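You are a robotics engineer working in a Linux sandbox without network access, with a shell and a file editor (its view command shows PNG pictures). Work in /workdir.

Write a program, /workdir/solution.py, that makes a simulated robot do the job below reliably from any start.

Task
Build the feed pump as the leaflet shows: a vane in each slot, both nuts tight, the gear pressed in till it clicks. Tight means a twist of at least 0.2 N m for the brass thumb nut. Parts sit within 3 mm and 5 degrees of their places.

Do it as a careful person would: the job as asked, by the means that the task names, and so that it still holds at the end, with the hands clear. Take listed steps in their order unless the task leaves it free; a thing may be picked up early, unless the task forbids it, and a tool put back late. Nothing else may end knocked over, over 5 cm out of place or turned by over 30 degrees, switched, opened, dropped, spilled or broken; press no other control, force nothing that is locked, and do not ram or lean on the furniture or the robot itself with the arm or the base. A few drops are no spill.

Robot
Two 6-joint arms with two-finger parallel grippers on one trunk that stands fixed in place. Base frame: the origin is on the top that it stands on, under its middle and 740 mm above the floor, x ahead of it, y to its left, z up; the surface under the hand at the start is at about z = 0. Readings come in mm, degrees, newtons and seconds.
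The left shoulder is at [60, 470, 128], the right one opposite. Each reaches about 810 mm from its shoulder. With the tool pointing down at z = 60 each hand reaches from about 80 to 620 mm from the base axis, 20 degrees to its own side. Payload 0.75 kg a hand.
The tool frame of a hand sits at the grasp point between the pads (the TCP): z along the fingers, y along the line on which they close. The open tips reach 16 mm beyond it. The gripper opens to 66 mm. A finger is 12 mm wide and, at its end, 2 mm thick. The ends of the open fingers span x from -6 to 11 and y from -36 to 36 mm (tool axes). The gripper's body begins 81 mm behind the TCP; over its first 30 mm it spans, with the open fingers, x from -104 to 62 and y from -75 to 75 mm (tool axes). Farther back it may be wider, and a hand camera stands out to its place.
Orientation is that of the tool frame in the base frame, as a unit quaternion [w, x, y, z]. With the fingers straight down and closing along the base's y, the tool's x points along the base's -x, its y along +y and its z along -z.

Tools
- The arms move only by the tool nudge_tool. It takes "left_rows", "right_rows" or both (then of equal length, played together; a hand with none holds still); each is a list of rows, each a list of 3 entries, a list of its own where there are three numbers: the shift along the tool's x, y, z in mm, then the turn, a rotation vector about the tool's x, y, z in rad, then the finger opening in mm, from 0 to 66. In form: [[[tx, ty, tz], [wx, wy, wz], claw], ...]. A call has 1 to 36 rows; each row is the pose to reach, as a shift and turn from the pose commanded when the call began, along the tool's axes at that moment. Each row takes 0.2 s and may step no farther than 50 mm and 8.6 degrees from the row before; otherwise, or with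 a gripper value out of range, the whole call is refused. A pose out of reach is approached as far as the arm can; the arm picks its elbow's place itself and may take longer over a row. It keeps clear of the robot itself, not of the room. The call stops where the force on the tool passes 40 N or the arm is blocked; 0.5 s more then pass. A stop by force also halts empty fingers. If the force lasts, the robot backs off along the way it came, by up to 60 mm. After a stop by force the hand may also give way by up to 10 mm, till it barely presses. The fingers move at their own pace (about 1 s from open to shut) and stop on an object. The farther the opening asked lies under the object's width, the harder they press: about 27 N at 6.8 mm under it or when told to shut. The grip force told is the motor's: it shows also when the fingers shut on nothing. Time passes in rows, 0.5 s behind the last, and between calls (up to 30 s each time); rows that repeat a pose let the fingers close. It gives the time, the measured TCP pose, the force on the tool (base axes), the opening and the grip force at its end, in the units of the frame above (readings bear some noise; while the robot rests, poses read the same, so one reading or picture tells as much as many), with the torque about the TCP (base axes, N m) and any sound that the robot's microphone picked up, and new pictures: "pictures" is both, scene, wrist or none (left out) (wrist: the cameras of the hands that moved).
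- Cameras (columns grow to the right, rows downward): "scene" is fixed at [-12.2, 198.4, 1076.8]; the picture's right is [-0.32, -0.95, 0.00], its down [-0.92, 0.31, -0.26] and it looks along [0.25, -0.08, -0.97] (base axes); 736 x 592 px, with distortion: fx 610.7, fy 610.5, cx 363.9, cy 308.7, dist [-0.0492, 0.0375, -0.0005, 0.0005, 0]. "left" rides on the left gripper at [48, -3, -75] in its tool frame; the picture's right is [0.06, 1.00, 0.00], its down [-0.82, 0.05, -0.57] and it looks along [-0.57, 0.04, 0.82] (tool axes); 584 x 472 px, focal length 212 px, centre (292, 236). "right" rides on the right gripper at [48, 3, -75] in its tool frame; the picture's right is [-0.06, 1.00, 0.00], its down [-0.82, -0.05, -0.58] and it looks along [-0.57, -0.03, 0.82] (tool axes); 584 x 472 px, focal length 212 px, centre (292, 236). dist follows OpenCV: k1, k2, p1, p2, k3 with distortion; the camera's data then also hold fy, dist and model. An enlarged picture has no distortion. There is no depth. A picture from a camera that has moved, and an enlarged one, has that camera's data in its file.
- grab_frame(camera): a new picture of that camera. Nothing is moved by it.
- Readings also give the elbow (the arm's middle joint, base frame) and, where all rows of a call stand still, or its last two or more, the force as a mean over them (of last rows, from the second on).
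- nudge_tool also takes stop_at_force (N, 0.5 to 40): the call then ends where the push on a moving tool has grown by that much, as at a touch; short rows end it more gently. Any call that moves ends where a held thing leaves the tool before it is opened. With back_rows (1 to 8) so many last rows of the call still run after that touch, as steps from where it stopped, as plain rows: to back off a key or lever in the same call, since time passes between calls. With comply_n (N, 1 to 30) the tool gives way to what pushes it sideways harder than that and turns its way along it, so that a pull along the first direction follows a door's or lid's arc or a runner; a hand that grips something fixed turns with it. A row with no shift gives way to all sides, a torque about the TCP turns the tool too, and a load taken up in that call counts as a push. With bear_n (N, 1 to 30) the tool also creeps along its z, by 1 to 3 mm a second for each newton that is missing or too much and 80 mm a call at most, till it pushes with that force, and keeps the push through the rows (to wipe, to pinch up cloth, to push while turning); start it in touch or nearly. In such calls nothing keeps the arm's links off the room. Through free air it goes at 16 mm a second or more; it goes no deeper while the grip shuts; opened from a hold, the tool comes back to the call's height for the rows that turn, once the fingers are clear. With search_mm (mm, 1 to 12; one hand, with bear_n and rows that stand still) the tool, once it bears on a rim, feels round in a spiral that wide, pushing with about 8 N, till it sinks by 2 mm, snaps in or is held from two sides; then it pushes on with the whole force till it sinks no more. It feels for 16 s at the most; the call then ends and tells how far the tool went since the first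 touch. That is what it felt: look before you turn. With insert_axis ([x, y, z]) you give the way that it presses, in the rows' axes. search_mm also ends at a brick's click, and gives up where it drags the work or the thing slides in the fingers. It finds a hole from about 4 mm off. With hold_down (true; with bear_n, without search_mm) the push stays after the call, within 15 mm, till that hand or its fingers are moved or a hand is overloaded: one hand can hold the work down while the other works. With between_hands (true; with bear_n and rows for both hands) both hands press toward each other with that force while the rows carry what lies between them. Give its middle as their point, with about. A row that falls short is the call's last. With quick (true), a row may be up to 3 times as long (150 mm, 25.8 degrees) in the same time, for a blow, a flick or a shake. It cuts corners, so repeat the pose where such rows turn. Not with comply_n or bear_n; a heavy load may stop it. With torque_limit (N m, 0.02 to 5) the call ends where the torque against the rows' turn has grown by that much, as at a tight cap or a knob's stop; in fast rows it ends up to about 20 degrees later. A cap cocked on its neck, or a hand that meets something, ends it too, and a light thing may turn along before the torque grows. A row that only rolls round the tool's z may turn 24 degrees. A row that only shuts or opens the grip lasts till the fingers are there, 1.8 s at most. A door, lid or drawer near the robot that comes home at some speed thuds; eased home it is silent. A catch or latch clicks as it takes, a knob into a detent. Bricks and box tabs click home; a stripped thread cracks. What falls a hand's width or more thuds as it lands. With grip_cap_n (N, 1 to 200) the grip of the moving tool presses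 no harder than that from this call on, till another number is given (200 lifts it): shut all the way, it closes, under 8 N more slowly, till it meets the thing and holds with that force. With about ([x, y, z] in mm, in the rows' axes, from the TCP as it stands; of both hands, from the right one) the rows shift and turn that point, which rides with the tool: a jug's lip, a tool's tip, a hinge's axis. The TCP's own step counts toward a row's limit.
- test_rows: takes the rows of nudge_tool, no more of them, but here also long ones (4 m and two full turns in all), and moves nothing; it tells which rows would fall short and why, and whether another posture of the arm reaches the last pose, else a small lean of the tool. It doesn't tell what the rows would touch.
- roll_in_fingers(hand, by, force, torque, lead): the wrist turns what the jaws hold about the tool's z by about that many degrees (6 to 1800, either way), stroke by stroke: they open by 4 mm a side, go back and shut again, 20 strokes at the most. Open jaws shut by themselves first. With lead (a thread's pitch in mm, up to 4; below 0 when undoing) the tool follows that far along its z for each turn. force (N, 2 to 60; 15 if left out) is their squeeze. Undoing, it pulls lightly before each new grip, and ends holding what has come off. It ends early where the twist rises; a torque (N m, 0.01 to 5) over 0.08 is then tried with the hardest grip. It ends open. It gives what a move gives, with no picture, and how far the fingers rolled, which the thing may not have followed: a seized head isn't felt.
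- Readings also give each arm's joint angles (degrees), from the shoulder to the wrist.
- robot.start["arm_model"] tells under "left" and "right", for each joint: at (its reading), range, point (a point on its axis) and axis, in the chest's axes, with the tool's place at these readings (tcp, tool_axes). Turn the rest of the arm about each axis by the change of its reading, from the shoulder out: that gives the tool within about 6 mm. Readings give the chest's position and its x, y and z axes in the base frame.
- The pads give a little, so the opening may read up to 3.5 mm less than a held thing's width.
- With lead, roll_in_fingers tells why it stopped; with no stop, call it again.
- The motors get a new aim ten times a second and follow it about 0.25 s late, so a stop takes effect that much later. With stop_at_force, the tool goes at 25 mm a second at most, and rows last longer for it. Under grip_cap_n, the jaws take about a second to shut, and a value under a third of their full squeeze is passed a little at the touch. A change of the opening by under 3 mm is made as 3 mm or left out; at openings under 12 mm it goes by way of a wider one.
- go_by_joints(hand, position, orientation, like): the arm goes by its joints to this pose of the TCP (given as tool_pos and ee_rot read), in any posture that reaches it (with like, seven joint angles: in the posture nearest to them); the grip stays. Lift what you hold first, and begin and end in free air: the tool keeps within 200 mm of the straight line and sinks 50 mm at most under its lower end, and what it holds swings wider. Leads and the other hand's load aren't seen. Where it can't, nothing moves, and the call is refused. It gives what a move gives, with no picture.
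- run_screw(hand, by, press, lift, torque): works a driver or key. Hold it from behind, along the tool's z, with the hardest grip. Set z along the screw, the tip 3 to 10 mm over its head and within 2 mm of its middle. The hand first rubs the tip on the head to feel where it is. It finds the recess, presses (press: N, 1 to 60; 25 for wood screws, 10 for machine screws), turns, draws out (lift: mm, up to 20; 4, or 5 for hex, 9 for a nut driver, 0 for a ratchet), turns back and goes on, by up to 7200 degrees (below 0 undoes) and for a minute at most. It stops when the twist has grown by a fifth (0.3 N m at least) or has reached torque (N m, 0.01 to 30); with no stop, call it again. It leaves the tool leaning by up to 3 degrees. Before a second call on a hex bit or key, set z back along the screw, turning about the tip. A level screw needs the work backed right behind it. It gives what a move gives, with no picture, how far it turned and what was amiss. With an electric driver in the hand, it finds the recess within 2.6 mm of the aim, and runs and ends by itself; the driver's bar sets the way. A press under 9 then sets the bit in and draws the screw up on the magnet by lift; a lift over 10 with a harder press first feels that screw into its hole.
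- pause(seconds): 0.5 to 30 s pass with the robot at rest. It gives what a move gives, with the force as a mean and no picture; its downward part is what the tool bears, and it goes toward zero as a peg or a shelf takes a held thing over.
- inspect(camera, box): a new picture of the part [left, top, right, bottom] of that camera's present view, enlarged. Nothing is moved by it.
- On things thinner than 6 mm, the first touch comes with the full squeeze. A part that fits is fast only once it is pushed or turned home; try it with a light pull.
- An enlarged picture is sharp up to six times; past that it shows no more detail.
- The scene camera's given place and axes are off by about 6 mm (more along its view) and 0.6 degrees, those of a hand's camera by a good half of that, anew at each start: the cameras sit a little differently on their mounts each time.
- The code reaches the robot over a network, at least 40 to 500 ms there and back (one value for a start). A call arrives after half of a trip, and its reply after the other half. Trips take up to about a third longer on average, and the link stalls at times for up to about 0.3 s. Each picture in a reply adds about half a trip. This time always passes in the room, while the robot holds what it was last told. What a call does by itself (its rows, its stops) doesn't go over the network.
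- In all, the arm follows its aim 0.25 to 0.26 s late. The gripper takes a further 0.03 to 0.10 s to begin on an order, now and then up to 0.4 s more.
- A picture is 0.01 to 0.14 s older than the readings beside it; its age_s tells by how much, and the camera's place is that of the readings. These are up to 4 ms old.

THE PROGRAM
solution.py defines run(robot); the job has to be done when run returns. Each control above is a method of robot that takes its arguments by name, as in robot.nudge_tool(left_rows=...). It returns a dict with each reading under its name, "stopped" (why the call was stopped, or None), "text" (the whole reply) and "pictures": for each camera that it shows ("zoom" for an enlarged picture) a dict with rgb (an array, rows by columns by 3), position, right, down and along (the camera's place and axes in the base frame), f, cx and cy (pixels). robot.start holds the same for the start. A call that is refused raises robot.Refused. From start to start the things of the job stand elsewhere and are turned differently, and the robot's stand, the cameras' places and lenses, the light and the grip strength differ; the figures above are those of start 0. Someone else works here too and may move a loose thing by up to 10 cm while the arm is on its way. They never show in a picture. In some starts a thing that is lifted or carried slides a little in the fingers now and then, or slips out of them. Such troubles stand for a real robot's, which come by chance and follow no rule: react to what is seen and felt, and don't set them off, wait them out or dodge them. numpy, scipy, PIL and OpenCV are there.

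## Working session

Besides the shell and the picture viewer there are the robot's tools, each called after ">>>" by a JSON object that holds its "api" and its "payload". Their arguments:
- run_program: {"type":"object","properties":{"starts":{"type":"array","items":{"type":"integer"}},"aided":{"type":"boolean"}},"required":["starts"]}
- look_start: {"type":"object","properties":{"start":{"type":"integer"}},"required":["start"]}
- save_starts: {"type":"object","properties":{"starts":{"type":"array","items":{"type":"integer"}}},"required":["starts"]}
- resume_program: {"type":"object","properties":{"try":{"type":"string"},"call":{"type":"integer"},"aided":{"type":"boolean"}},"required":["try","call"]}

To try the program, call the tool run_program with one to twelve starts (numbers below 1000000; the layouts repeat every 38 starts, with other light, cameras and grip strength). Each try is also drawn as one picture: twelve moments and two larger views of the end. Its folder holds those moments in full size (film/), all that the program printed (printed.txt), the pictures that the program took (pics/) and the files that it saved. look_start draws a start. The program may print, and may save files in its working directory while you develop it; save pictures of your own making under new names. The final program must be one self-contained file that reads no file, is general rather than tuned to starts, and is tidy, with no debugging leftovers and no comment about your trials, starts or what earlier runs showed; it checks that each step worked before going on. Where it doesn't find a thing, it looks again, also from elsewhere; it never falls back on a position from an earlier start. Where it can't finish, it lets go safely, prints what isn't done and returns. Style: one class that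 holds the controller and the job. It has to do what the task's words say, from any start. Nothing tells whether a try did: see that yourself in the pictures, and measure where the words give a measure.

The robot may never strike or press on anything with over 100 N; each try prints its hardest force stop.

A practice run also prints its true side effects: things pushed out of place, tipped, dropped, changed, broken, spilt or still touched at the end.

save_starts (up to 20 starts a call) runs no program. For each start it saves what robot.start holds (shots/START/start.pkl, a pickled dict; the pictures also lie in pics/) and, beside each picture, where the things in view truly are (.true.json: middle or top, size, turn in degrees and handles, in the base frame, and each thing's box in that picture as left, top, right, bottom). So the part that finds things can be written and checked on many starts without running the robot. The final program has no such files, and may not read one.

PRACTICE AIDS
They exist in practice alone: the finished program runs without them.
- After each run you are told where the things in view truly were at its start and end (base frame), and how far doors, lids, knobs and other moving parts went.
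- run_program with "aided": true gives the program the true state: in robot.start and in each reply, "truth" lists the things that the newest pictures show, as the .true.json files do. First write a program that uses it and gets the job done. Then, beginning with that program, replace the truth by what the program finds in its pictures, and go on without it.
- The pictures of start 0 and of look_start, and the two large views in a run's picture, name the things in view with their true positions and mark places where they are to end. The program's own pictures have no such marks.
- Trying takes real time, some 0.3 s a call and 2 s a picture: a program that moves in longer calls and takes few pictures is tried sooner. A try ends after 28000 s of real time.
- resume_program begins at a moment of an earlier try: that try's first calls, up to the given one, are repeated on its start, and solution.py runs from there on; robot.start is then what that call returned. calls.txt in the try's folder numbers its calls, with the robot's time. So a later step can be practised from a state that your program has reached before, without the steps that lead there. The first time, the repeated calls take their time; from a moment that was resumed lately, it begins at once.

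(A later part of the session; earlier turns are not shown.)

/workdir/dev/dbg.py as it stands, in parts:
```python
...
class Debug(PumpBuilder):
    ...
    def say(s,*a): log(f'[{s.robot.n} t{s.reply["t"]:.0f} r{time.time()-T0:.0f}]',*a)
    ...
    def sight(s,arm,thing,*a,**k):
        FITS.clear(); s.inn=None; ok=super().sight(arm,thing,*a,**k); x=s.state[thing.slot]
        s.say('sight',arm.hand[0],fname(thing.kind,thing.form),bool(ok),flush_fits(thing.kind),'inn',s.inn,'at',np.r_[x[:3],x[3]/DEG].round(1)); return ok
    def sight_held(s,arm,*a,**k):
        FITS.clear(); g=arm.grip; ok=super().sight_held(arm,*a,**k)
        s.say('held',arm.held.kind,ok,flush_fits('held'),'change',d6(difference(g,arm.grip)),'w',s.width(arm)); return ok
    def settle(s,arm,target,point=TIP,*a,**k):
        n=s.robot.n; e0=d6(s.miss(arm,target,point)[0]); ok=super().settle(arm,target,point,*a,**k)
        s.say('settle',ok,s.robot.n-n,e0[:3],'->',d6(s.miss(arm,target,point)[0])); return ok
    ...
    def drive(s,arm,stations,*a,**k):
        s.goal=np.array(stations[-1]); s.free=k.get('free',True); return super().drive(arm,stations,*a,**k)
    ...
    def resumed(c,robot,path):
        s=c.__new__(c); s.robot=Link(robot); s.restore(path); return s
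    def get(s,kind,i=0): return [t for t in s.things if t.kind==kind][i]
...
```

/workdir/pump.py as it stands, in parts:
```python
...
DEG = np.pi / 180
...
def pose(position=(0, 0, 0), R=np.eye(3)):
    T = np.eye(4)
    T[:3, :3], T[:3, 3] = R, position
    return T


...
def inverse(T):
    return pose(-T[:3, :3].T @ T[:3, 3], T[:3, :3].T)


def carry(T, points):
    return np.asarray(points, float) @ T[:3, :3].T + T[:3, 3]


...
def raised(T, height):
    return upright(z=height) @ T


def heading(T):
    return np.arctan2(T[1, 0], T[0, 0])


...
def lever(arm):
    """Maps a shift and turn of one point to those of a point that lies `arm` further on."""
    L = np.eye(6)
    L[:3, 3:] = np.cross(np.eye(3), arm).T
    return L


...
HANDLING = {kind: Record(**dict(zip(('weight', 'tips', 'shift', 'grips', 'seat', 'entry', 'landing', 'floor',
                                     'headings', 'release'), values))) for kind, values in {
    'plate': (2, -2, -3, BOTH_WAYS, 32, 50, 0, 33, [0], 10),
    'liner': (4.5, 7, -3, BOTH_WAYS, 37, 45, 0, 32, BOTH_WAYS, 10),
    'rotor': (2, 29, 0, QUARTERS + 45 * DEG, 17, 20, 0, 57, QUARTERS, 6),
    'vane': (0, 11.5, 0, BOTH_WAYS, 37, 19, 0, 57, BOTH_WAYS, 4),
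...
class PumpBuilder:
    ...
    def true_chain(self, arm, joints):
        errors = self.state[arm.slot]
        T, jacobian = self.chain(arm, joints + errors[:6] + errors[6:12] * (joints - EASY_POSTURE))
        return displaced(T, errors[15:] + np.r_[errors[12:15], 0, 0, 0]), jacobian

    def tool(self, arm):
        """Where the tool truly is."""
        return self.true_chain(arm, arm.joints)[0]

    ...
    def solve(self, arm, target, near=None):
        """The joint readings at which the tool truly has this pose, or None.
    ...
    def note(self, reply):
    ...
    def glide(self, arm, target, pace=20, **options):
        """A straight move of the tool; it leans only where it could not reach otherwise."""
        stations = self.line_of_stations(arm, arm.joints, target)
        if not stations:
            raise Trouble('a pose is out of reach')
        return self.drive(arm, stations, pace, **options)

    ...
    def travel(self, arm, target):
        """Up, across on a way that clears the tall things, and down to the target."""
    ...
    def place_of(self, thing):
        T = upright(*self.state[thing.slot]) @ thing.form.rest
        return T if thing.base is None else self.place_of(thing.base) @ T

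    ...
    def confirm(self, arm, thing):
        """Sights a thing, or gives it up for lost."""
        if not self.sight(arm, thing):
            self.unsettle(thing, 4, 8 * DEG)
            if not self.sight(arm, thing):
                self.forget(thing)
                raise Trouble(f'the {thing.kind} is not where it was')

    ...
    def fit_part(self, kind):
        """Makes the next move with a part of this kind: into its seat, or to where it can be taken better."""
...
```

```bash
cd /workdir && for s in 48 84 95; do echo == $s; awk '/STEP/{k=$NF} (k=="nut"||k=="gear")&&(/swing/||/held/||/sight . block/||/settle/){print}' runs/032_start$s/log.txt | sed 's/  */ /g; s/t[0-9]* r[0-9]*\]//; s/score.*inn/inn/; s/ at \[.*//' | cut -c1-130 | grep -B4 -A1 swing | head -70; done
```

```text
== 48
[367  held nut True #117 score 0.80/0.80 seen 0.87 change [ 0.13 -0.01 0.62 0.04 0.58 0. ] w 24.5
[368  sight r block True #118 inn [-0.44 -0.14 -0.85 0.03 0.44 -0.2 ]
[370  sight r block True #119 inn [-1.03 0.68 -1.91 0.74 1.48 -0.26]
[374  settle True 4 [-0.74 -0.5 1.66] -> [ 0.07 0.47 1.56 0.23 -0.07 0.07]
[376  lower True 2 8.5 -> [ 0.9 0.8 -0.2] [0.2, 0.6, 2.3] swing
[381  sight r block True #120 inn [-0.37 -0.12 -0.3 0.02 0.28 0.03]
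--
[420  held nut True #129 score 0.79/0.80 seen 0.92 change [ 0.26 -0.04 0.06 0.34 0.33 -0.13] w 24.7
[421  sight l block True #130 inn [-0.2 0.13 -1.14 1.35 0.56 -0.02]
[423  sight l block False #131 inn None
[424  settle True 1 [ 0.1 0.65 -1.44] -> [ 0.19 0.36 -0.94 -0.17 -0.23 0.08]
[426  lower False 2 10.9 -> [ 0.5 -0. -4.8] [-0.8, 2.0, 0.5] swing
[429  held nut True #132 score 0.78/0.79 seen 0.93 change [ 0.31 0.01 -0.17 -0.1 1.85 0.02] w 24.7
[430  sight l block True #133 inn [-0.3 0.1 -0.66 0.52 0.48 -0.35]
[432  sight l block False #134 inn None
[432  settle True 0 [ 0.4 -0.14 1.08] -> [ 0.4 -0.14 1.08 -0.51 -0.01 -0. ]
[434  lower False 2 8.9 -> [ 0.4 -0.3 -3.8] [0.1, -0.1, 0.7] swing
[437  held nut True #135 score 0.79/0.79 seen 0.92 change [-0.12 0.04 0.21 -0.1 0.28 0.03] w 24.7
[438  sight l block True #136 inn [ 2.92 2.7 0.92 -0.07 -0.05 0.12]
[440  sight l block False #137 inn None
[446  settle False 6 [-1.52 -0.15 1.06] -> [0.39 0.37 0.42 0.23 0.14 0.17]
[448  lower False 2 9.6 -> [-0.4 0.8 -6.9] [-0.8, -0.3, 3.8] swing
[451  held nut True #138 score 0.79/0.79 seen 0.92 change [ 0.14 -0.09 -0.27 0.53 0.17 -0.21] w 24.7
[452  sight l block False #139 inn None
[454  sight l block False #140 inn [-5.97 -0.05 3.94 -1.24 3.55 -0.25]
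[454  settle True 0 [-0.35 0.19 -0.97] -> [-0.35 0.19 -0.97 -0.31 -0.09 0.03]
[456  lower False 2 11.0 -> [-0.6 1.1 -6.4] [-1.2, 0.6, 3.1] swing
[459  held nut True #141 score 0.79/0.79 seen 0.93 change [-0.15 0.01 0.19 -0. -0.08 0. ] w 24.7
[460  sight l block False #142 inn [-3.58 -6.29 -1.78 -0.31 -0.91 -0.23]
[462  sight l block False #143 inn [-4.16 -5.43 -1.54 -0.82 -0.86 -0.05]
[467  settle True 5 [ 0.67 -0.69 -2. ] -> [ 0.22 -0.29 0.61 0.19 0.25 -0.03]
[469  lower True 2 9.4 -> [2.9 1. 0.9] [1.0, 0.7, 0.7] swing
[474  sight l block False #144 inn None
--
[511  held gear True #153 score 0.76/0.76 seen 0.84 change [ 0.17 -0.01 0.42 0.02 0.32 -0. ] w 33.8
[512  sight l block True #154 inn [ 1.44 -1.95 4.17 -1.32 -1. -0.18]
[514  sight l block True #155 inn [ 1.47 -0.37 4.06 -0.64 -1.13 -0.11]
[520  settle False 6 [ 0.22 -0.9 2.75] -> [-0.33 -0.48 -1.62 -0.25 0.09 -0.17]
[522  lower True 2 11.6 -> [-0.6 0.2 3.4] [0.2, 0.1, -1.3] swing
[529  sight l block False #156 inn None
== 84
[330  held nut True #104 score 0.77/0.76 seen 0.85 change [ 0.41 0.05 0.03 0.12 0.41 -0. ] w 24.2
[331  sight r block True #105 inn [ 0.01 -0.18 -1.4 -0.98 0.36 -0.19]
[333  sight r block True #106 inn [-0.5 -0.64 -0.94 -0.95 0.44 -0.09]
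[335  settle True 2 [ 0.59 0.01 -1.07] -> [ 0.06 -0.02 -0.99 0.09 -0.14 -0.02]
[337  lower False 2 11.0 -> [ 0.8 0.9 -5.8] [-2.5, -3.5, -0.5] swing
[340  held nut True #107 score 0.77/0.78 seen 0.86 change [-0.13 -0.01 0.15 0.05 0.02 -0. ] w 24.4
[341  sight r block True #108 inn [ 0.01 -0.57 -1.07 -0.81 0.01 -0.08]
[343  sight r block True #109 inn [-0.19 -0.64 -0.74 -0.8 0.28 0.07]
[349  settle False 6 [-0.43 0.17 -0.91] -> [ 0.63 -0.09 1.59 -0.03 -0.07 -0.2 ]
[350  lower False 1 8.4 -> [ 0.5 -0.2 -6.9] [-0.8, -1.7, 3.2] swing
[353  held nut True #110 score 0.78/0.78 seen 0.85 change [ 0.14 0.02 -0.17 -0.03 0.2 0. ] w 24.4
[354  sight r block True #111 inn [-0.43 -0.3 -0.39 -0.6 0.52 0.07]
[356  sight r block True #112 inn [-0.43 -0.6 -0.58 -0.65 0.44 -0.02]
[361  settle True 5 [ 0.59 0.46 -2.08] -> [ 0.04 -0.09 -0.04 -0.1 0.03 -0.04]
[363  lower False 2 10.0 -> [-0.1 0.2 -6.3] [-1.3, -2.0, 0.7] swing
[366  held nut True #113 score 0.77/0.77 seen 0.86 change [ 0.1 -0.07 -0.05 0.22 0.47 -0. ] w 24.4
[367  sight r block True #114 inn [-0.1 -0.46 -0.6 -0.56 0.15 0.06]
[369  sight r block True #115 inn [-0.61 -0.2 0.03 -0.51 0.75 0.03]
[370  settle True 1 [ 0.28 -0.64 -2.74] -> [-0.06 -0.4 -1.07 0.29 -0.32 -0.06]
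[372  lower False 2 11.1 -> [-0.4 -1.3 -8.5] [-1.6, -2.4, 3.1] swing
[375  held nut True #116 score 0.76/0.76 seen 0.85 change [-0.09 -0.05 0.07 0.19 -0.16 -0.01] w 24.4
[376  sight r block True #117 inn [-0.33 -0.5 -0.41 -0.5 0.44 0.02]
[378  sight r block True #118 inn [-0.48 -0.5 -0.37 -0.53 0.4 0.09]
[383  settle True 5 [ 0.7 0.14 -2.15] -> [ 0.18 -0.26 0.03 0.17 -0.08 -0.02]
[385  lower False 2 10.0 -> [ 0.4 0.4 -7.1] [-0.2, -0.7, 2.6] swing
[388  held nut True #119 score 0.76/0.78 seen 0.86 change [-0.05 -0.04 0.02 0.14 -0.11 -0. ] w 24.4
[389  sight r block True #120 inn [ 0.51 -0.25 -0.55 -0.43 -1.14 -0.04]
[391  sight r block True #121 inn [ 0.13 -0.69 -0.09 -0.4 0.69 0.1 ]
[391  settle True 0 [-0.3 0.16 0.02] -> [-0.3 0.16 0.02 0.44 -0.37 -0.03]
[393  lower True 2 10.0 -> [-0.7 0.5 -1.1] [-0.2, -1.1, -6.0] swing
[402  sight r block True #122 inn [-0.48 -0.34 1.11 -0.09 0.57 0.34]
--
[451  held nut True #135 score 0.81 seen 0.87 change [ 0.3 -0.03 0.04 0.12 0.47 -0.02] w 24.4
[452  sight l block True #136 inn [ 0.02 0.6 -0.26 0.46 0.1 -0.08]
[454  sight l block True #137 inn [ 0.23 0.38 0.11 -0.09 -0.15 0.08]
[454  settle True 0 [-0.16 0.04 -0.7 ] -> [-0.16 0.04 -0.7 -0.44 -0.15 0.12]
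[456  lower True 2 10.7 -> [ 0.4 -1. -0.1] [1.2, -1.5, 4.3] swing
[461  sight l block True #138 inn [ 0.24 0.2 0.8 -0.23 -0.27 0.09]
--
[545  held gear True #163 score 0.79/0.79 seen 0.84 change [ 0.41 0.24 0.88 -0.33 0.45 -0. ] w 33.9
[546  sight r block True #164 inn [-0.05 0.06 -0.22 0.07 0.08 -0.06]
[548  sight r block True #165 inn [-0.21 0.13 -0.15 0.04 0.17 -0.07]
[554  settle False 6 [-0.97 -0.83 -3.45] -> [ 0.27 -0.51 2.39 -0.14 -0.33 -0.1 ]
[556  lower True 2 7.6 -> [ 0.4 -0.4 1.6] [-3.0, -4.7, -2.6] swing
[563  sight r block True #166 inn [-0.09 0.02 0.14 0.09 -0.26 0.12]
== 95
[319  held nut True #112 score 0.82 seen 0.88 change [ 0.06 0.08 0.62 0.02 0.45 -0. ] w 24.8
[320  sight r block True #113 inn [-0.2 -0.23 -0.53 -0.21 0.23 -0.07]
[322  sight r block True #114 inn [-0.22 0.15 -0.2 -0.11 0.24 0.01]
[325  settle True 3 [ 0.52 -0.57 -0.51] -> [-0.19 -0.06 1.5 0.43 0.02 0.07]
[327  lower False 2 8.5 -> [ 0.3 0.2 -5.6] [-1.6, -2.5, 6.4] swing
[330  held nut True #115 score 0.82 seen 0.88 change [ 0.04 -0.02 0.08 -0.05 0.57 0.01] w 24.8
[331  sight r block True #116 inn [-0.42 -0.2 -0.2 -0.15 0.21 0.01]
[333  sight r block True #117 inn [-0.18 0.01 -0.42 -0.08 0.16 0.06]
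[339  settle False 6 [0.94 0.29 0.26] -> [-0.16 0.67 1.85 0.15 0.16 0.06]
[341  lower True 2 8.1 -> [ 1.2 1.1 -0.3] [0.2, 0.7, -1.1] swing
[346  sight r block True #118 inn [-0.11 0.08 -0.26 0.12 0.33 -0.02]
--
[425  held nut True #139 score 0.81 seen 0.88 change [ 0.35 0.03 0.14 -0.06 0.3 0.02] w 24.5
[426  sight r block True #140 inn [-0.46 -1.29 0.92 -0.58 0.13 -0.03]
[428  sight r block True #141 inn [-0.37 -0.08 0.24 0.18 0.59 0.08]
[431  settle True 3 [ 0.57 -0.57 1.92] -> [ 0.05 -0.1 0.64 0.14 0.29 0.04]
[433  lower False 2 9.4 -> [ 0.5 -0.1 -6. ] [-4.0, -5.6, 2.9] swing
[436  held nut True #142 score 0.81 seen 0.89 change [ 0.03 -0. 0.06 -0.06 0.63 0.02] w 24.5
[437  sight r block True #143 inn [-0.4 -0.24 0.44 -0.03 -0.16 0.01]
[439  sight r block True #144 inn [ 0.09 -0.05 0.69 0.06 0.04 -0.04]
[443  settle True 4 [ 0.49 -0.37 0.22] -> [-0.03 -0.25 -1.16 0.39 -0.28 -0.22]
[444  lower True 1 11.2 -> [ 0.6 1. -1.6] [-0.4, -2.1, -0.9] swing
[450  sight r block True #145 inn [ 0.2 0.12 -0.36 0.07 0.36 -0.03]
--
[508  held gear True #162 score 0.85 seen 0.86 change [ 0.21 0.13 0.99 -0.07 0.61 0.03] w 34.1
[509  sight r block True #163 inn [-0.02 0.15 -0.54 -0.07 0.17 -0.12]
[511  sight r block True #164 inn [-0.7 -0.08 -0.25 -0.13 0.18 -0. ]
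[515  settle True 4 [-0.27 -0.02 2.08] -> [-0.28 0.21 -0.25 0.13 -0.14 0.07]
[517  lower False 2 10.2 -> [ 0. -0.4 -5.3] [0.9, 0.7, 7.5] swing
[520  held gear True #165 score 0.87 seen 0.86 change [ 1.05 0.08 -0.36 -0.13 1.75 0.06] w 34.1
[521  sight r block True #166 inn [-0.28 -0.18 -0.37 -0.11 0.19 -0.04]
[523  sight r block True #167 inn [ 0.08 0.7 0.06 0.08 0.12 -0.01]
[523  settle True 0 [ 0.2 0.27 -0.5 ] -> [ 0.2 0.27 -0.5 0.48 -0.18 -0.13]
[525  lower False 2 10.5 -> [-0. 0.8 -4.6] [0.4, -0.8, 2.0] swing
[528  held gear True #168 score 0.88 seen 0.86 change [ 0.33 0.03 -0.06 -0.04 0.63 0.03] w 34.1
[529  sight r block True #169 inn [-0.12 -0.17 0.23 0.05 0.1 0.06]
[531  sight r block True #170 inn [-0.35 0. -0.26 0.04 0.09 0.08]
[531  settle True 0 [ 0.14 -0.06 -0.6 ] -> [ 0.14 -0.06 -0.6 0.42 -0.13 -0.28]
[534  lower True 3 10.6 -> [-0.3 0.3 5.4] [-1.0, 0.0, -0.1] swing
[540  sight r block True #171 inn [-0.26 -0.03 0.39 0.14 -0.01 -0.04]
```

```bash
cd /workdir && cat > dev/exp_dips.py <<'E'
import sys; sys.path.insert(0,'/workdir/dev')
from dbg import *
CP='/workdir/runs/032_start84/cp_09.pkl'
class X(Debug):
    def insert(s,arm,anchor,seat):
        thing,handling=arm.held,HANDLING[arm.held.kind]
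        goal=lambda h,x=0,y=0:s.place_of(anchor)@raised(seat,h)@inverse(arm.grip)@pose((x,y,0))
        s.travel(arm,goal(55)); s.confirm(arm,s.block); s.say(arm.joints/DEG,'heading on block',(heading(s.tool(arm))-heading(s.place_of(s.block)))/DEG,seat[:3,3])
        cover=s.get('cover'); s.sight(arm,cover)
        s.glide(arm,goal(28),15); s.sight_held(arm); s.sight(arm,anchor); s.sight(arm,cover)
        pts=[(x,y) for x in (0,-.8,.8,-1.6,1.6) for y in (0,-.8,.8)]+[(0,1.6),(0,-1.6),(2.4,0),(-2.4,0)]
        for x,y in pts:
            s.glide(arm,goal(20,x,y),6,free=False); s.sight_held(arm)
            entry=goal(15,x,y)
            foot,joints=arm.grip[:3,3],s.solve(arm,entry,arm.joints); T,J=s.true_chain(arm,joints)
            rate=(lever(T[:3,:3]@foot)@J)[:3,1]; swing,slope=np.eye(6)[1]/rate[2],rate[:2]/rate[2]
            hover=s.true_chain(arm,joints+4*swing)[0]; s.settle(arm,hover,foot,(.4,2,.7*DEG),free=False,slope=slope)
            def where():
                d=carry(s.tool(arm),arm.grip[:3,3])-carry(s.place_of(anchor)@seat,(0,0,15)); d[:2]-=slope*d[2]
                return np.r_[(s.tool(arm)[:3,:3].T@np.r_[d[:2],0])[:2],d[2]]
            trace=[where()]
            for k in range(3):
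                s.drive(arm,[arm.joints-min(trace[-1][2]+4.5+k,7+k)*swing],4,free=False); trace.append(where())
                if trace[-1][2]<-3.3: break
            s.say('DIP',(x,y),*trace,s.reply[arm.hand+'_ft_force'])
            s.glide(arm,raised(s.tool(arm),8),5,free=False)
        s.sight(arm,anchor); s.sight(arm,cover)
        raise KeyError
def run(robot):
    b=X.resumed(robot,CP); b.note(robot.start)
    try: b.fit_part('nut')
    except KeyError: pass
E
cp dev/exp_dips.py solution.py
```

```text
(no output)
```

>>> {"api": "resume_program", "payload": {"try": "032_start84", "call": 315}}

```text
start 84: the program ran to its end; ended at 881 s after 201 calls; force stops 0; side effects: vp nut1 is still touched; picture: runs/034_start84/film.png
truly, at the start (base frame, mm): feed pump block middle [317.0, -42.0, 41.0], turned -91.0 degrees; bronze wear plate middle [425.0, 56.0, 15.0], turned -89.0 degrees; pump liner middle [282.0, 161.0, 10.0], turned 118.0 degrees; pump rotor middle [176.0, 17.0, 20.0], turned 180.0 degrees; pump vane middle [244.0, -42.0, 10.0], turned 143.0 degrees; pump vane middle [141.0, -320.0, 10.0], turned 147.0 degrees; pump vane middle [191.0, -58.0, 10.0], turned -146.0 degrees; pump vane middle [220.0, -193.0, 10.0], turned 18.0 degrees; pump cover middle [122.0, 214.0, 5.0], turned -154.0 degrees; brass thumb nut middle [119.0, 74.0, 8.0], turned -148.0 degrees; brass thumb nut middle [383.0, -152.0, 8.0], turned -89.0 degrees; drive gear middle [320.0, -380.0, 21.0], turned 23.0 degrees; shaft rack middle [370.0, -250.0, 13.0], turned -90.0 degrees; vane rack middle [290.0, -250.0, 6.0], turned -90.0 degrees; plate rest middle [425.0, 56.0, 6.0], turned -89.0 degrees; leaflet middle [614.0, -121.0, 133.0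], turned -97.0 degrees
truly, at the end (base frame, mm): feed pump block middle [317.0, -42.0, 41.0], turned -91.0 degrees; bronze wear plate middle [317.0, -42.0, 35.0], turned -91.0 degrees; pump liner middle [317.0, -42.0, 47.0], turned -90.0 degrees; pump rotor middle [317.0, -39.0, 37.0], turned 179.0 degrees; pump vane middle [334.0, -39.0, 47.0], turned 2.0 degrees; pump cover middle [317.0, -42.0, 62.0], turned -91.0 degrees; brass thumb nut middle [119.0, 74.0, 8.0], turned -148.0 degrees; brass thumb nut middle [318.0, -77.0, 93.0], turned -95.0 degrees; plate rest middle [425.0, 56.0, 6.0], turned -89.0 degrees; vane rack middle [290.0, -250.0, 6.0], turned -90.0 degrees; shaft rack middle [370.0, -250.0, 13.0], turned -90.0 degrees; leaflet middle [614.0, -121.0, 133.0], turned -97.0 degrees
```

```bash
cd /workdir && grep -vE "settle|lower" runs/034_start84/log.txt | sed 's/  */ /g; s/t[0-9]* r[0-9]*\]//' | cut -c1-190
```

```text
[315  PLAN nut right cost 0.0 pick 0.0 lean 0 open 42 from [ 384. -151. 0.] direct 2.1s
[318  sight r nut True #101 score 0.85 seen 1.00 inn [-1.17 -1.09 1.52 -0.39 0.21 -0. ] at [ 383.3 -151.9 0.1 7.7]
[320  sight r nut True #102 score 0.83 seen 1.00 inn [-0.05 -0.37 0.16 -0.39 0.08 -0. ] at [ 383.3 -152.1 0.1 6.8]
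[326  closed 24.4
[329  sight r block True #103 score 0.73 seen 0.42 inn [ 0.28 0.13 -2.21 -0.35 0.27 -0.26] at [318.4 -41.4 -0.2 -90.7]
[329  [58.4 23.63 73.81 -4.63 82.67 -4.71] heading on block -29.721462964230913 [37. 0. 67.]
[330  sight r cover True #104 score 0.87 seen 0.40 inn [-0.6 -0.87 0.77 -0.12 1.01 0.01] at [ 0.6 -0.2 57. -0.2]
[332  held nut True #105 score 0.79/0.79 seen 0.86 change [ 0.05 0.1 0.07 -0.26 0.33 0. ] w 24.4
[333  sight r block True #106 score 0.80 seen 0.26 inn [-0.34 -0.08 -1.57 -0.91 0.81 -0.12] at [318.3 -41.4 -0.2 -90.7]
[334  sight r cover True #107 score 0.86 seen 0.41 inn [-0.47 -0.38 1.02 0.02 0.9 0.09] at [ 0.7 -0.3 57. -0.1]
[336  held nut True #108 score 0.79/0.78 seen 0.86 change [ 0.01 -0.02 -0.03 0.07 -0.02 -0. ] w 24.4
[339  DIP (0, 0) [ 0.3 -0.13 2.85] [ 0.35 -0.17 -3.72] [0.1, -0.9, -0.6]
[342  held nut True #109 score 0.79/0.79 seen 0.86 change [ 0.03 0.01 -0.03 0. 0.07 0. ] w 24.4
[349  DIP (0, -0.8) [-0.02 -1.08 3.01] [-0.11 -0.76 0.32] [ 0.01 -0.11 -0.27] [ 0.07 0.09 -0.49] [-1.7, -1.7, 3.3]
[352  held nut True #110 score 0.79/0.78 seen 0.86 change [-0. -0.02 0.02 0.03 0.05 -0. ] w 24.4
[361  DIP (0, 0.8) [-0.26 0.43 2.97] [-0.17 0.48 -0.32] [-0.05 0.5 -0.53] [ 0.24 0.46 -1.55] [0.2, -1.3, 0.0]
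[364  held nut True #111 score 0.79/0.78 seen 0.86 change [ 0. -0.04 0.01 0.2 0.06 -0. ] w 24.4
[371  DIP (-0.8, 0) [-0.83 -0.25 2.4 ] [-0.54 -0.08 -0.16] [-0.29 -0.11 -0.59] [ 0.11 -0. -1.19] [-0.5, -1.4, 2.3]
[374  held nut True #112 score 0.79/0.78 seen 0.86 change [ 0.05 0.04 0.03 -0.17 0.32 0. ] w 24.4
[383  DIP (-0.8, -0.8) [-1.22 -0.77 3.11] [-1.6 -1.25 1.33] [-1.66 -1.3 1.35] [-1.9 -1.33 1.32] [-0.4, -0.1, 5.1]
[386  held nut True #113 score 0.79/0.79 seen 0.86 change [ 0.06 -0.06 -0.07 0.22 0.25 -0. ] w 24.4
[392  DIP (-0.8, 0.8) [-1.03 0.57 2.32] [-0.2 0.53 -0.16] [ 0.2 0.44 -0.57] [ 0.23 0.24 -2.37] [0.4, 0.5, 1.5]
[395  held nut True #114 score 0.79/0.78 seen 0.86 change [-0.06 0.04 0.1 -0.12 -0.01 0. ] w 24.4
[398  DIP (0.8, 0) [ 0.63 -0.11 2.81] [ 0.36 -0.03 -4.37] [0.7, 1.3, -0.4]
[401  held nut True #115 score 0.79/0.80 seen 0.86 change [ 0.03 0.01 -0.03 -0.02 0.04 0. ] w 24.4
[408  DIP (0.8, -0.8) [ 1. -0.7 2.15] [ 0.81 -0.25 -0.82] [ 0.65 0.13 -5.49] [1.7, 1.6, -0.1]
[411  held nut True #116 score 0.79/0.78 seen 0.86 change [-0.08 -0.03 0.04 0.09 -0.18 -0. ] w 24.4
[416  DIP (0.8, 0.8) [0.71 0.76 2.57] [ 0.5 0.53 -2.74] [ 0.27 0.33 -5.16] [1.6, 0.3, -1.0]
[419  held nut True #117 score 0.80/0.78 seen 0.86 change [-0.04 -0.03 0.08 0.07 -0.04 -0. ] w 24.4
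[427  DIP (-1.6, 0) [-1.83 0.07 4.2 ] [-1.62 -0.03 1.02] [-1.58 -0.07 0.84] [-0.68 0.16 -0.06] [-0.7, -1.9, -0.4]
[430  held nut True #118 score 0.79/0.79 seen 0.87 change [ 0.07 0.04 -0.07 -0.09 0.18 0. ] w 24.4
[437  DIP (-1.6, -0.8) [-1.75 -0.94 2.14] [-2.03 -1.02 1.23] [-2.02 -1.04 1.22] [-2.1 -1.03 1.3 ] [-1.9, -2.9, 1.8]
[440  held nut True #119 score 0.79/0.78 seen 0.86 change [ 0.06 -0.03 -0.03 0.11 0.2 -0. ] w 24.4
[449  DIP (-1.6, 0.8) [-0.77 0.74 1.02] [-0.7 0.69 0.19] [-0.64 0.64 -0. ] [-0.57 0.5 -0.32] [-1.3, -1.8, 6.0]
[452  held nut True #120 score 0.78/0.78 seen 0.86 change [-0.07 -0.02 0.08 0.09 0.05 -0. ] w 24.4
[455  DIP (1.6, 0) [1.61 0.29 2.72] [ 0.73 0.2 -2.84] [ 0.63 -0.08 -3.88] [1.7, -1.1, -3.8]
[458  held nut True #121 score 0.78/0.77 seen 0.86 change [ 0.03 0.01 -0.01 -0.02 0.09 0. ] w 24.4
[466  DIP (1.6, -0.8) [ 0.56 -0.98 3.61] [ 0.44 -0.47 -3.16] [ 0.51 -0.22 -5.16] [0.9, 1.5, 0.2]
[469  held nut True #122 score 0.78/0.78 seen 0.86 change [-0.05 -0.03 -0. 0.08 -0.15 -0. ] w 24.4
[475  DIP (1.6, 0.8) [1.37 0.7 2.41] [ 0.79 0.27 -2.99] [ 0.32 0.21 -5.3 ] [0.2, 0.1, -1.2]
[478  held nut True #123 score 0.78/0.78 seen 0.87 change [-0.08 0.08 0.11 -0.26 -0.17 0. ] w 24.4
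[482  DIP (0, 1.6) [-0.13 1.54 4.74] [-0.3 1.59 0.34] [-0.28 1.04 -0.18] [-0.36 0.69 -0.79] [-0.9, -1.3, 3.7]
[485  held nut True #124 score 0.79/0.79 seen 0.86 change [ 0.11 -0.01 -0.11 0.03 0.22 0. ] w 24.4
[494  DIP (0, -1.6) [-0.34 -2.11 3.87] [-0.38 -1.78 0.75] [-0.15 -1.31 0.37] [ 0.21 -1. -0.03] [-0.5, -0.1, 0.0]
[497  held nut True #125 score 0.78/0.79 seen 0.86 change [-0.13 0.01 0.12 -0.03 -0.21 -0. ] w 24.4
[506  DIP (2.4, 0) [ 2.25 -0.47 1.65] [ 1.71 -0.44 -0.05] [ 1.19 -0.29 -0.53] [ 0.51 -0.07 -4.9 ] [0.8, 0.1, -0.9]
[509  held nut True #126 score 0.79/0.79 seen 0.87 change [ 0.15 -0.01 -0.21 0.01 0.11 0. ] w 24.4
[513  DIP (-2.4, 0) [-2.47 -0.03 4.64] [-2.47 -0.15 1.44] [-2.66 -0.02 1.34] [-2.95 0.03 0.65] [1.0, 2.3, 7.0]
[515  sight r block True #127 score 0.82 seen 0.25 inn [-0.02 -0.05 -1.6 -0.99 0.44 -0.06] at [318.3 -41.4 -0.2 -90.7]
[516  sight r cover True #128 score 0.85 seen 0.41 inn [-0.27 -0.18 0.62 -0. 0.62 0.15] at [ 0.8 -0.3 57. -0.1]
```

```bash
cd /workdir && awk '/STEP/{k=$NF} (k=="vane"){print}' runs/032_start87/log.txt | sed 's/  */ /g; s/t[0-9]* r[0-9]*\]//' | cut -c1-150 | tail -56
```

```text
[222  lower True 2 16.7 -> [-0.5 0. -0.7] [0.7, -2.8, -0.4] 
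[222  settle True 0 [-0.45 0.04 -0.72] -> [-0.45 0.04 -0.72 0.18 0.14 0.03]
[223  closed 4.0
[226  sight l block True #93 score 0.56 seen 0.74 inn [-0.1 0.88 0.2 0.13 0.05 -0.08] at [317.9 37.6 -0. -81. ]
[228  held vane True #94 score 0.74/0.74 seen 0.43 change [ 0.22 0.15 0.69 -0.61 -0.22 0.64] w 4.0
[229  sight l rotor True #95 score 0.76 seen 0.96 inn [-0.38 0.11 -0.09 0.12 0.05 -0.41] at [-3. 0.1 17.1 89.8]
[231  sight l rotor True #96 score 0.76 seen 0.93 inn [-0.35 0.1 0.22 0.08 0.08 -0.34] at [-3. 0.1 17.1 89.8]
[237  settle False 6 [ 0.48 -0.29 -2.71] -> [ 0.41 0.34 0.43 0.19 -0.18 0.09]
[238  lower True 1 9.6 -> [ 0.8 -0.5 -0.6] [1.6, -1.7, 0.8] swing
[239  lower True 1 4.1 -> [ 0.1 0.1 -1.3] [-0.3, -0.7, -0.8] 
[244  sight l block True #97 score 0.53 seen 0.74 inn [-0.12 0.19 -0.3 0.09 0.04 -0.06] at [317.9 37.6 -0. -81. ]
[245  seated vane True
[245  CHECKPOINT 07
[246  STEP fit_part vane
[246  PLAN vane right cost 4.5 pick 1.8 lean 20 open 21 from [ 224. -215. -0.] direct 0.1s
[249  sight r vane True #98 score 0.81 seen 1.00 inn [-0.1 -2.07 -0.34 0.12 -1.04 1.28] at [ 223.3 -216.3 -0. 36.8]
[251  sight r vane True #99 score 0.85 seen 1.00 inn [ 0.19 -0.42 -1. -1.47 0.93 -0.69] at [ 223.3 -216.2 -0. 36.5]
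[251  settle True 0 [ 0.18 -0.96 -0.67] -> [ 0.18 -0.96 -0.67 -0.49 0.03 -0.22]
[254  lower True 3 18.8 -> [ 0.1 -1.2 0.5] [0.2, 1.8, -0.7] 
[257  settle True 3 [ 0.06 -1.18 0.46] -> [ 0.01 -0.25 -0.33 0.05 0.1 -0.03]
[258  closed 4.0
[261  sight r block True #100 score 0.57 seen 0.79 inn [-0.62 -1.33 -1.49 -0.71 0.58 -0.31] at [317.7 37.4 -0. -81.1]
[263  held vane True #101 score 0.83 seen 0.37 change [-0.96 0.08 1.13 0.02 0.31 1.29] w 4.0
[264  sight r rotor True #102 score 0.80 seen 0.58 inn [-0.76 -0.18 0.16 -0.16 -0.06 -0.14] at [-3. 0.1 17.1 89.8]
[266  sight r rotor True #103 score 0.92 seen 0.26 inn [-0.16 0.08 -0.07 -0.36 0.39 -0.17] at [-3. 0.1 17.1 89.7]
[269  settle True 3 [ 0.52 -0.44 0.21] -> [ 0.17 0.25 1.13 0.28 -0.11 0.08]
[271  lower False 2 8.9 -> [-0.3 -0.8 -6.9] [-0.4, -2.0, 4.0] swing
[274  held vane True #104 score 0.81 seen 0.35 change [-0.18 -0.07 -0.43 -0.21 -0.95 -0.2 ] w 4.0
[275  sight r rotor True #105 score 0.81 seen 0.47 inn [-0.77 -0.38 0.24 0.03 0.67 -0.18] at [-2.6 -0.1 17.1 89.6]
[277  sight r rotor True #106 score 0.90 seen 0.29 inn [-0.4 -0.01 -0.11 -0.23 0.64 0.05] at [-2.7 -0. 17.1 89.6]
[278  settle True 1 [ 0.5 -0.11 -3.16] -> [-0.12 -0.02 -0.8 0.16 0.17 0.02]
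[280  lower False 2 10.8 -> [-0.2 -1.3 -7.6] [-2.9, -3.7, 3.3] swing
[283  held vane True #107 score 0.69/0.88 seen 0.35 change [ 0.88 0.07 -2.82 0.36 -0.74 -0.29] w 4.0
[284  sight r rotor True #108 score 0.83 seen 0.39 inn [-0.64 0.28 -0.01 -0.01 0.48 0.14] at [-3. -0.2 17.1 89.6]
[286  sight r rotor True #109 score 0.91 seen 0.29 inn [-0.1 -0.29 0.14 -0.27 0.54 -0.02] at [-2.9 -0. 17.1 89.6]
[290  settle True 4 [ 0.67 0.55 -3.81] -> [ 0.32 -0.2 -0.84 0.15 -0.07 -0.02]
[291  lower False 1 10.8 -> [ 0.1 -1.7 -10.5] [-0.1, -1.6, 3.3] swing
[294  held vane True #110 score 0.87 seen 0.35 change [-0.6 -0.09 1.78 0.42 -0.22 -0.43] w 4.0
[295  sight r rotor True #111 score 0.80 seen 0.51 inn [-1.03 -0.18 -0.06 -0.12 0.97 0.15] at [-2.9 -0.2 17.1 89.7]
[297  sight r rotor True #112 score 0.88 seen 0.32 inn [-0.26 0.06 -0.02 -0.2 0.51 -0.12] at [-2.9 -0.2 17.1 89.7]
[302  settle True 5 [-0.03 -1.09 -2.17] -> [-0.03 -0.31 -0.76 0.31 -0.05 0.02]
[303  lower False 1 10.8 -> [-0.8 -1.9 -8.5] [-0.7, -4.2, 1.0] swing
[306  held vane True #113 score 0.89 seen 0.41 change [ 0.28 0.04 -0.89 -0.06 -0.09 0.14] w 4.0
[307  sight r rotor True #114 score 0.78 seen 0.49 inn [-0.39 0.02 0.17 0.1 0.65 -0.12] at [-2.9 -0. 17.1 89.5]
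[309  sight r rotor True #115 score 0.82 seen 0.41 inn [-0.68 0.17 0.26 -0.01 0.51 0.12] at [-2.9 -0.1 17.1 89.6]
[312  settle True 3 [-0.08 -1.44 -6.04] -> [ 0.06 -0.23 -1.35 0.45 0.06 0.19]
[313  lower False 1 11.4 -> [ 0.2 -0.8 -9.4] [-0.5, 3.0, 5.6] swing
[316  held vane True #116 score 0.85 seen 0.35 change [ 0.05 0.04 -0.05 0.17 -0.04 -0.86] w 4.0
[317  sight r rotor True #117 score 0.85 seen 0.35 inn [-0.43 -0.14 -0.19 -0.17 0.46 0.04] at [-2.9 -0.2 17.1 89.6]
[319  sight r rotor True #118 score 0.89 seen 0.24 inn [-0.29 -0.05 0.18 -0.08 0.64 0.24] at [-2.9 -0.1 17.1 89.7]
[322  settle True 3 [ 0.72 -0.44 -1.18] -> [ 0.21 -0.24 -0.95 0.25 -0.06 -0.08]
[324  lower True 2 10.9 -> [1.2 0.7 1.7] [-1.0, -2.8, -1.2] swing
[324  lower True 0 -1.3 -> [2.9 1. 1.3] [-1.0, -2.8, -1.2] 
[329  sight r block True #119 score 0.52 seen 0.80 inn [ 0.01 0.39 0.1 0.18 -0.34 -0.04] at [317.5 37.4 -0. -81.1]
[330  seated vane True
[330  CHECKPOINT 08
```

```bash
cd /workdir && cat src/b_vision.py
```

```text
# ---------------------------------------------------------------- pictures

def make_view(picture, camera):
    """A picture with the camera's pose and the masks that the fits need."""
    rgb = np.asarray(picture['rgb'])
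    tone = cv2.GaussianBlur(np.sqrt(rgb.astype(np.float32) + 8), (0, 0), .9)
    tone = 1.5 * tone - .75 * tone.mean(2, keepdims=True)
    return Record(rgb=rgb, tone=tone, camera=camera, f=picture['f'], free=np.ones(rgb.shape[:2], np.uint8),
                  centre=np.array([picture['cx'], picture['cy']]) - .5, occluders=[])


def project(view, points):
    """Pixels and depths of points given in the base frame."""
    local = carry(inverse(view.camera), points)
    depth = np.maximum(local[..., 2], 1)
    return view.f * local[..., :2] / depth[..., None] + view.centre, depth


def sample(image, pixels):
    pixels = np.asarray(pixels, np.float32)
    return cv2.remap(image, pixels[..., 0], pixels[..., 1], cv2.INTER_LINEAR)


def in_sight(view, points):
    pixels, depth = project(view, points)
    inside = ((pixels > 5) & (pixels < np.array(view.free.shape[::-1]) - 6)).all(1) & (depth > 10)
    inside &= view.free[tuple(np.where(inside, np.rint(pixels).T, 0).astype(int)[::-1])] > 0
    for T, form in view.occluders:
        back = inverse(T)
        inside &= ~concealed(carry(back, points), carry(back, view.camera[:3, 3]), form, .8)
    return inside


def edge_peaks(view, pixels, normals, reach):
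    """Offsets and strengths of the edges that cross each sample's normal."""
    steps = np.arange(-int(reach) - 2, int(reach) + 3.)
    tangents = normals[:, ::-1] * (-1, 1)
    across = pixels[:, None] + steps[:, None] * normals[:, None]
    profile = sum(sample(view.tone, across + shift * tangents[:, None]) for shift in (-3, -1.5, 0, 1.5, 3)) / 5
    slope = np.linalg.norm(profile[:, 2:] - profile[:, :-2], axis=2) / 2
    before, here, after = slope[:, :-2], slope[:, 1:-1], slope[:, 2:]
    peak = (here > before) & (here >= after) & (here > np.clip(2.5 * np.median(slope), .03, .12))
    offsets = steps[2:-2] + np.where(peak, .5 * (before - after) / np.minimum(before - 2 * here + after, -1e-9), 0)
    return offsets, np.where(peak, np.sqrt(np.minimum(here, .3)), 0)


def fit_shape(view, form, start, spread, reaches, nudge=np.zeros(6)):
    """Pulls a shape's edges onto those of the picture, searching `reaches` mm to each side.

    `spread` is the covariance of the start pose. The score is the share of edges that were found.
    """
    T, prior = displaced(start, nudge), np.linalg.inv(spread)
    for reach in reaches:
        edges = visible_edges(form, T, view.camera[:3, 3])
        wanted = len(edges)
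        edges = edges[in_sight(view, carry(T, edges[:, :3]))]
        if len(edges) < 12:
            return Record(pose=start, spread=spread, score=0, seen=0)
        points = edges[:, :3]
        pixels, depth = project(view, carry(T, points))
        tangents = project(view, carry(T, points + .1 * edges[:, 3:]))[0] - pixels
        normals = tangents[:, ::-1] * (-1, 1) / (np.linalg.norm(tangents, axis=1)[:, None] + 1e-9)
        scale = view.f / np.median(depth)
        reach = max(3, reach * scale)
        offsets, strengths = edge_peaks(view, pixels, normals, reach)
        for turn in range(8):
            placed = carry(T, points)
            now, depth = project(view, placed)
            gaps = offsets - ((now - pixels) * normals).sum(1)[:, None]
            width = max(.8, .15 * scale, .6 * reach * .75 ** turn)
            votes = strengths * np.exp(-.5 * (gaps / width) ** 2)
            gap, vote = gaps[np.arange(len(gaps)), votes.argmax(1)], votes.max(1)
            pull = np.c_[view.f * normals, -((now - view.centre) * normals).sum(1)] / depth[:, None]
            pull = pull @ view.camera[:3, :3].T
            slopes = np.c_[pull, np.cross(placed - T[:3, 3], pull)]
            weighted = slopes.T * vote / (vote + .1) / (2 * width) ** 2
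            information = weighted @ slopes + prior
            T = displaced(T, np.linalg.solve(information, weighted @ gap + prior @ difference(T, start)))
    found = np.exp(-.5 * (gap / width) ** 2) * vote / (vote + .03)
    return Record(pose=T, spread=np.linalg.inv(information), score=found.mean(), seen=len(points) / wanted,
                  pixels=now, found=found)


def best_fit(view, form, starts, spread, reaches):
    """The best of several fits: from each start, then from poses scattered round the leader."""
    def merit(fit):
        return fit.score * fit.seen ** .5
    best = max((fit_shape(view, form, start, spread, reaches) for start in starts), key=merit)
    if best.score > .3:
        for step in np.random.default_rng(0).multivariate_normal(np.zeros(6), 25 * best.spread, 4):
            best = max(best, fit_shape(view, form, best.pose, spread, (1, .6), step), key=merit)
    if not form.period:
        best.pose = best.pose @ upright(yaw=heading(inverse(best.pose) @ starts[0]))
    return best


def level_grid(centre, half, z, cell):
    """Points of a level plane; rows run along y, columns along x."""
    xs, ys = (centre[i] + np.arange(-half[i], half[i] + cell / 2, cell) for i in (0, 1))
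    return np.dstack(np.meshgrid(xs, ys) + (np.full((len(ys), len(xs)), float(z)),))


def lay_flat(view, image, grid):
    """An image of this view at the points of a grid."""
    pixels, depth = project(view, grid)
    pixels[depth <= 1] = -9
    return sample(image, pixels)


def cast(view, pixels, z):
    """Where the rays through these pixels meet the level plane at height z."""
    rays = np.c_[(np.reshape(pixels, (-1, 2)) - view.centre) / view.f, np.ones(np.size(pixels) // 2)]
    rays = rays @ view.camera[:3, :3].T
    return view.camera[:3, 3] + rays * (z - view.camera[2, 3]) / np.minimum(rays[:, 2:], -.2)


def edge_maps(view, grid, cell, directions=12):
    """For each direction of an edge's normal, how clearly such an edge lies at each cell of a level grid."""
    valid = lay_flat(view, view.free, grid) > 0
    if view.occluders:
        valid[valid] = in_sight(view, grid[valid])
    shrink = cell * view.f / np.median(project(view, grid[valid])[1]) if valid.any() else 1
    tone = lay_flat(view, cv2.GaussianBlur(view.tone, (0, 0), .35 * shrink) if shrink > 2.5 else view.tone, grid)
    valid = cv2.erode(valid.astype(np.uint8), np.ones((5, 5), np.uint8)) > 0
    gx, gy = (cv2.Sobel(tone, cv2.CV_32F, *order, scale=1 / 8) for order in ((1, 0), (0, 1)))
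    xx, xy, yy = (gx * gx).sum(2), (gx * gy).sum(2), (gy * gy).sum(2)
    slopes = [np.sqrt(np.abs(xx * np.cos(a) ** 2 + xy * np.sin(2 * a) + yy * np.sin(a) ** 2)).astype(np.float32)
              for a in np.arange(directions) * np.pi / directions]
    maps = []
    for k, slope in enumerate(slopes):
        clear = np.maximum(slope - 1.5 * slopes[k - directions // 2], 0) / (slope + .25) * valid
        maps.append(cv2.GaussianBlur(cv2.dilate(clear, np.ones((2, 2), np.uint8), anchor=(0, 0)), (0, 0), .7))
    return maps


def match_shape(view, form, centre, half, yaws, cell, count, allowed=None):
    """The likeliest poses, with their scores, of a shape that rests within `half` of `centre`.

    Edges far from the height of its top shift by perspective, so a wide search leaves them out.
    """
    eye, level = view.camera[:3, 3], centre[2] + form.top
    rim = int(1.5 * form.size / cell) + 6
    grid = level_grid(centre, np.add(half, rim * cell), level, cell)
    maps, grid = edge_maps(view, grid, cell), grid[rim:-rim, rim:-rim]
    rows, columns = grid.shape[:2]
    best, best_yaw = np.zeros((2, rows, columns), np.float32)
    for yaw in yaws:
        T = upright(*centre, yaw) @ form.rest
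        edges = visible_edges(form, T, eye)
        edges = edges[np.abs(carry(T, edges[:, :3])[:, 2] - level) < .8 + .7 * cell * (eye[2] - level) / max(half)]
        edges = edges[::1 + len(edges) // 100]
        here, ahead = (cast(view, project(view, carry(T, edges[:, :3] + step * edges[:, 3:]))[0], level)[:, :2]
                       for step in (0, .1))
        cells = np.clip(np.floor((here - centre[:2]) / cell).astype(int) + rim, 0, 2 * rim)
        normals = np.arctan2(*(ahead - here).T[::-1]) + np.pi / 2
        total = np.zeros_like(best)
        for (u, v), k in zip(cells, np.rint(normals / np.pi * len(maps)).astype(int) % len(maps)):
            total += maps[k][v:v + rows, u:u + columns]
        total /= max(len(edges), 12)
        best_yaw[total > best] = yaw
        best = np.maximum(best, total)
    if allowed is not None:
        best *= lay_flat(view, allowed, grid) > 0
    matches = []
    for _ in range(count):
        v, u = np.unravel_index(best.argmax(), best.shape)
        matches.append((best[v, u], upright(*grid[v, u, :2], centre[2], best_yaw[v, u]) @ form.rest))
        cv2.circle(best, (int(u), int(v)), max(2, int(form.size / cell / 2)), 0, -1)
    return matches


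def all_yaws(form, cell):
    return np.linspace(0, form.period, 1 + int(form.period * form.size / cell / 2.5), endpoint=False)


def silhouette(view, form, T, margin=0.):
    pixels, depth = project(view, carry(T, form.corners))
    mask, hull = np.zeros_like(view.free), cv2.convexHull(np.rint(np.clip(pixels, -9999, 9999)).astype(np.int32))
    cv2.fillPoly(mask, [hull], 1)
    cv2.polylines(mask, [hull], True, 1, int(np.clip(2 * margin * view.f / depth.mean(), 1, 200)))
    return mask > 0


def tint_at(view, points):
    """The median tint at those of the points that are in sight."""
    points = points[in_sight(view, points)]
    return np.median(sample(view.tint, project(view, points[None])[0])[0], axis=0) if len(points) else np.zeros(3)


def colours(view):
    """Brightness, red over green and green over blue, all as logarithms."""
    red, green, blue = cv2.split(np.log(cv2.GaussianBlur(view.rgb.astype(np.float32), (0, 0), 1.1) + 6))
    return np.dstack([green, red - green, green - blue])


def read_table(view):
    """Marks where the view shows bare table and gives each pixel's tint against the table's."""
    colour = colours(view)
    gx, gy = (cv2.Sobel(colour, cv2.CV_32F, *order, scale=1 / 8) * (1, 2, 1) for order in ((1, 0), (0, 1)))
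    slope = np.sqrt((gx ** 2 + gy ** 2).sum(2))
    smooth = (slope < .016 + 2.2 * np.median(slope)) & (view.free > 0)
    smooth = cv2.morphologyEx(smooth.astype(np.uint8), cv2.MORPH_OPEN, np.ones((4, 4), np.uint8))
    count, labels, sizes, _ = cv2.connectedComponentsWithStats(smooth, connectivity=4)
    patches = [(k, np.median(colour[labels == k], axis=0)) for k in 1 + np.argsort(-sizes[1:, 4]) if sizes[k, 4] > 150]
    brown = [(k, c) for k, c in patches if .03 < c[1] < .5 and -.05 < c[2] < .15 + 1.5 * c[1] and c[0] > 3.8]
    view.bare, view.tint = np.zeros(smooth.shape, bool), np.zeros_like(colour)
    if not brown:
        return
    seed = (labels == brown[0][0]).astype(np.float32)
    small = cv2.resize(np.dstack([colour * seed[..., None], seed]), None, fx=1 / 8, fy=1 / 8,
                       interpolation=cv2.INTER_AREA)
    small = cv2.GaussianBlur(small, (0, 0), 3) + .02 * cv2.GaussianBlur(small, (0, 0), 12)
    small = small + 1e-4 * np.r_[brown[0][1], 1].astype(np.float32)
    view.tint = colour - cv2.resize(small[..., :3] / small[..., 3:], smooth.shape[::-1])
    like_table = (np.abs(view.tint[..., 1:]).max(2) < .13) & (np.abs(view.tint[..., 0] + .15) < .5)
    chosen = [k for k, _ in brown if like_table[labels == k].mean() > .7]
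    view.bare = np.isin(labels, chosen) & like_table


def red_overlap(view, form, T):
    """How well the shape's silhouette and the red patch that it touches cover each other, from 0 to 1."""
    redness, inside = colours(view)[..., 1], silhouette(view, form, T)
    near = silhouette(view, form, T, 12) & (view.free > 0)
    if not (near & ~inside).any():
        return 0
    red = near & (redness > np.median(redness[near & ~inside]) + .17)
    labels = cv2.connectedComponents(red.astype(np.uint8))[1]
    red &= np.isin(labels, labels[inside])
    return (red & inside).sum() / max(1, (red | inside & near).sum())


def blobs(mask, smallest):
    """The pixels of each patch of a mask, as rows of column and row."""
    count, labels, sizes, _ = cv2.connectedComponentsWithStats(mask.astype(np.uint8))
    return [np.argwhere(labels == k)[:, ::-1] for k in range(1, count) if sizes[k, 4] >= smallest]


def proposals(view, kind, form, z, clutter):
    """Likely poses of a shape in the clutter of a view."""
    height = view.camera[2, 3]
    if kind == 'vane':
        red = clutter & (view.tint[..., 1] > .17) & (view.tint[..., 2] > -.15)
        spots = [cast(view, blob, z + form.top / 2) for blob in blobs(red, 25)]
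        windows = [(spot.mean(0), (5, 5), height / 700, 1) for spot in spots if np.ptp(spot, axis=0).max() < 40]
    elif form is SHAPES[kind]:
        spot = cast(view, np.argwhere(clutter[::4, ::4])[:, ::-1] * 4, z + form.top)
        windows = [((spot.min(0) + spot.max(0)) / 2, np.ptp(spot, axis=0)[:2] / 2 + 5, .7 + form.size / 40, 4)]
    else:
        depth = cv2.distanceTransform((~view.bare).astype(np.uint8), cv2.DIST_L2, 3) * height / view.f
        spot = cast(view, np.argwhere((clutter & (depth > 4) & (depth < 30))[::3, ::3])[:, ::-1] * 3, z + form.top)
        windows = []
        while len(spot):
            near = np.abs(spot - spot[np.abs(spot - spot[0]).max(1) < 40].mean(0)).max(1) < 40
            windows.append((spot[near].mean(0), np.ptp(spot[near], axis=0)[:2] / 2 + 6, .4 + form.size / 30, 1))
            spot = spot[~near]
    allowed = cv2.dilate(clutter.astype(np.uint8), np.ones((61, 61), np.uint8))
    matches = [match for centre, half, cell, count in windows for match in
               match_shape(view, form, np.r_[centre[:2], z], half, all_yaws(form, cell), cell, count, allowed)]
    return [T for score, T in sorted(matches, key=lambda match: -match[0])[:6] if score > .13]


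def telling(fit):
    """Ranks fits of different shapes; a small shape finds its edges more easily by chance."""
    return fit.score * (fit.form.size * fit.seen) ** .25


def distance_map(mask):
    """The distance of each cell of the table's map from the marked ones; below zero among them."""
    outside, inside = (cv2.distanceTransform(m.astype(np.uint8), cv2.DIST_L2, 5) for m in (~mask, mask))
    return MAP_CELL * np.clip(outside - inside, -999, 999)


def turned_round(T):
    return T @ upright(yaw=np.pi)


def recognise(view, kind, form, start, spread):
    """A fit of a shape near a proposal, if its edges, colour and surroundings bear it out."""
    around = silhouette(view, form, start, 11) & ~silhouette(view, form, start, 6) & (view.free > 0)
    if not around.any() or view.bare[around].mean() < .35:
        return None
    if kind == 'block':
        fitting = np.array([(x, 0, 22) for x in range(72, 82)])
        if tint_at(view, carry(start, np.c_[oblong(52, 32, 12), np.full(8, 31)]))[1] > -.3:
            return None
        if tint_at(view, carry(start, fitting))[1] < tint_at(view, carry(turned_round(start), fitting))[1]:
            start = turned_round(start)
    fit = best_fit(view, form, [start], spread, (2, 1) if kind == 'vane' else (5, 2.5, 1.2))
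    if fit.score < .42 or fit.seen < .6:
        return None
    fit.kind, fit.form, fit.around = kind, form, view.bare[around].mean()
    return fit
```

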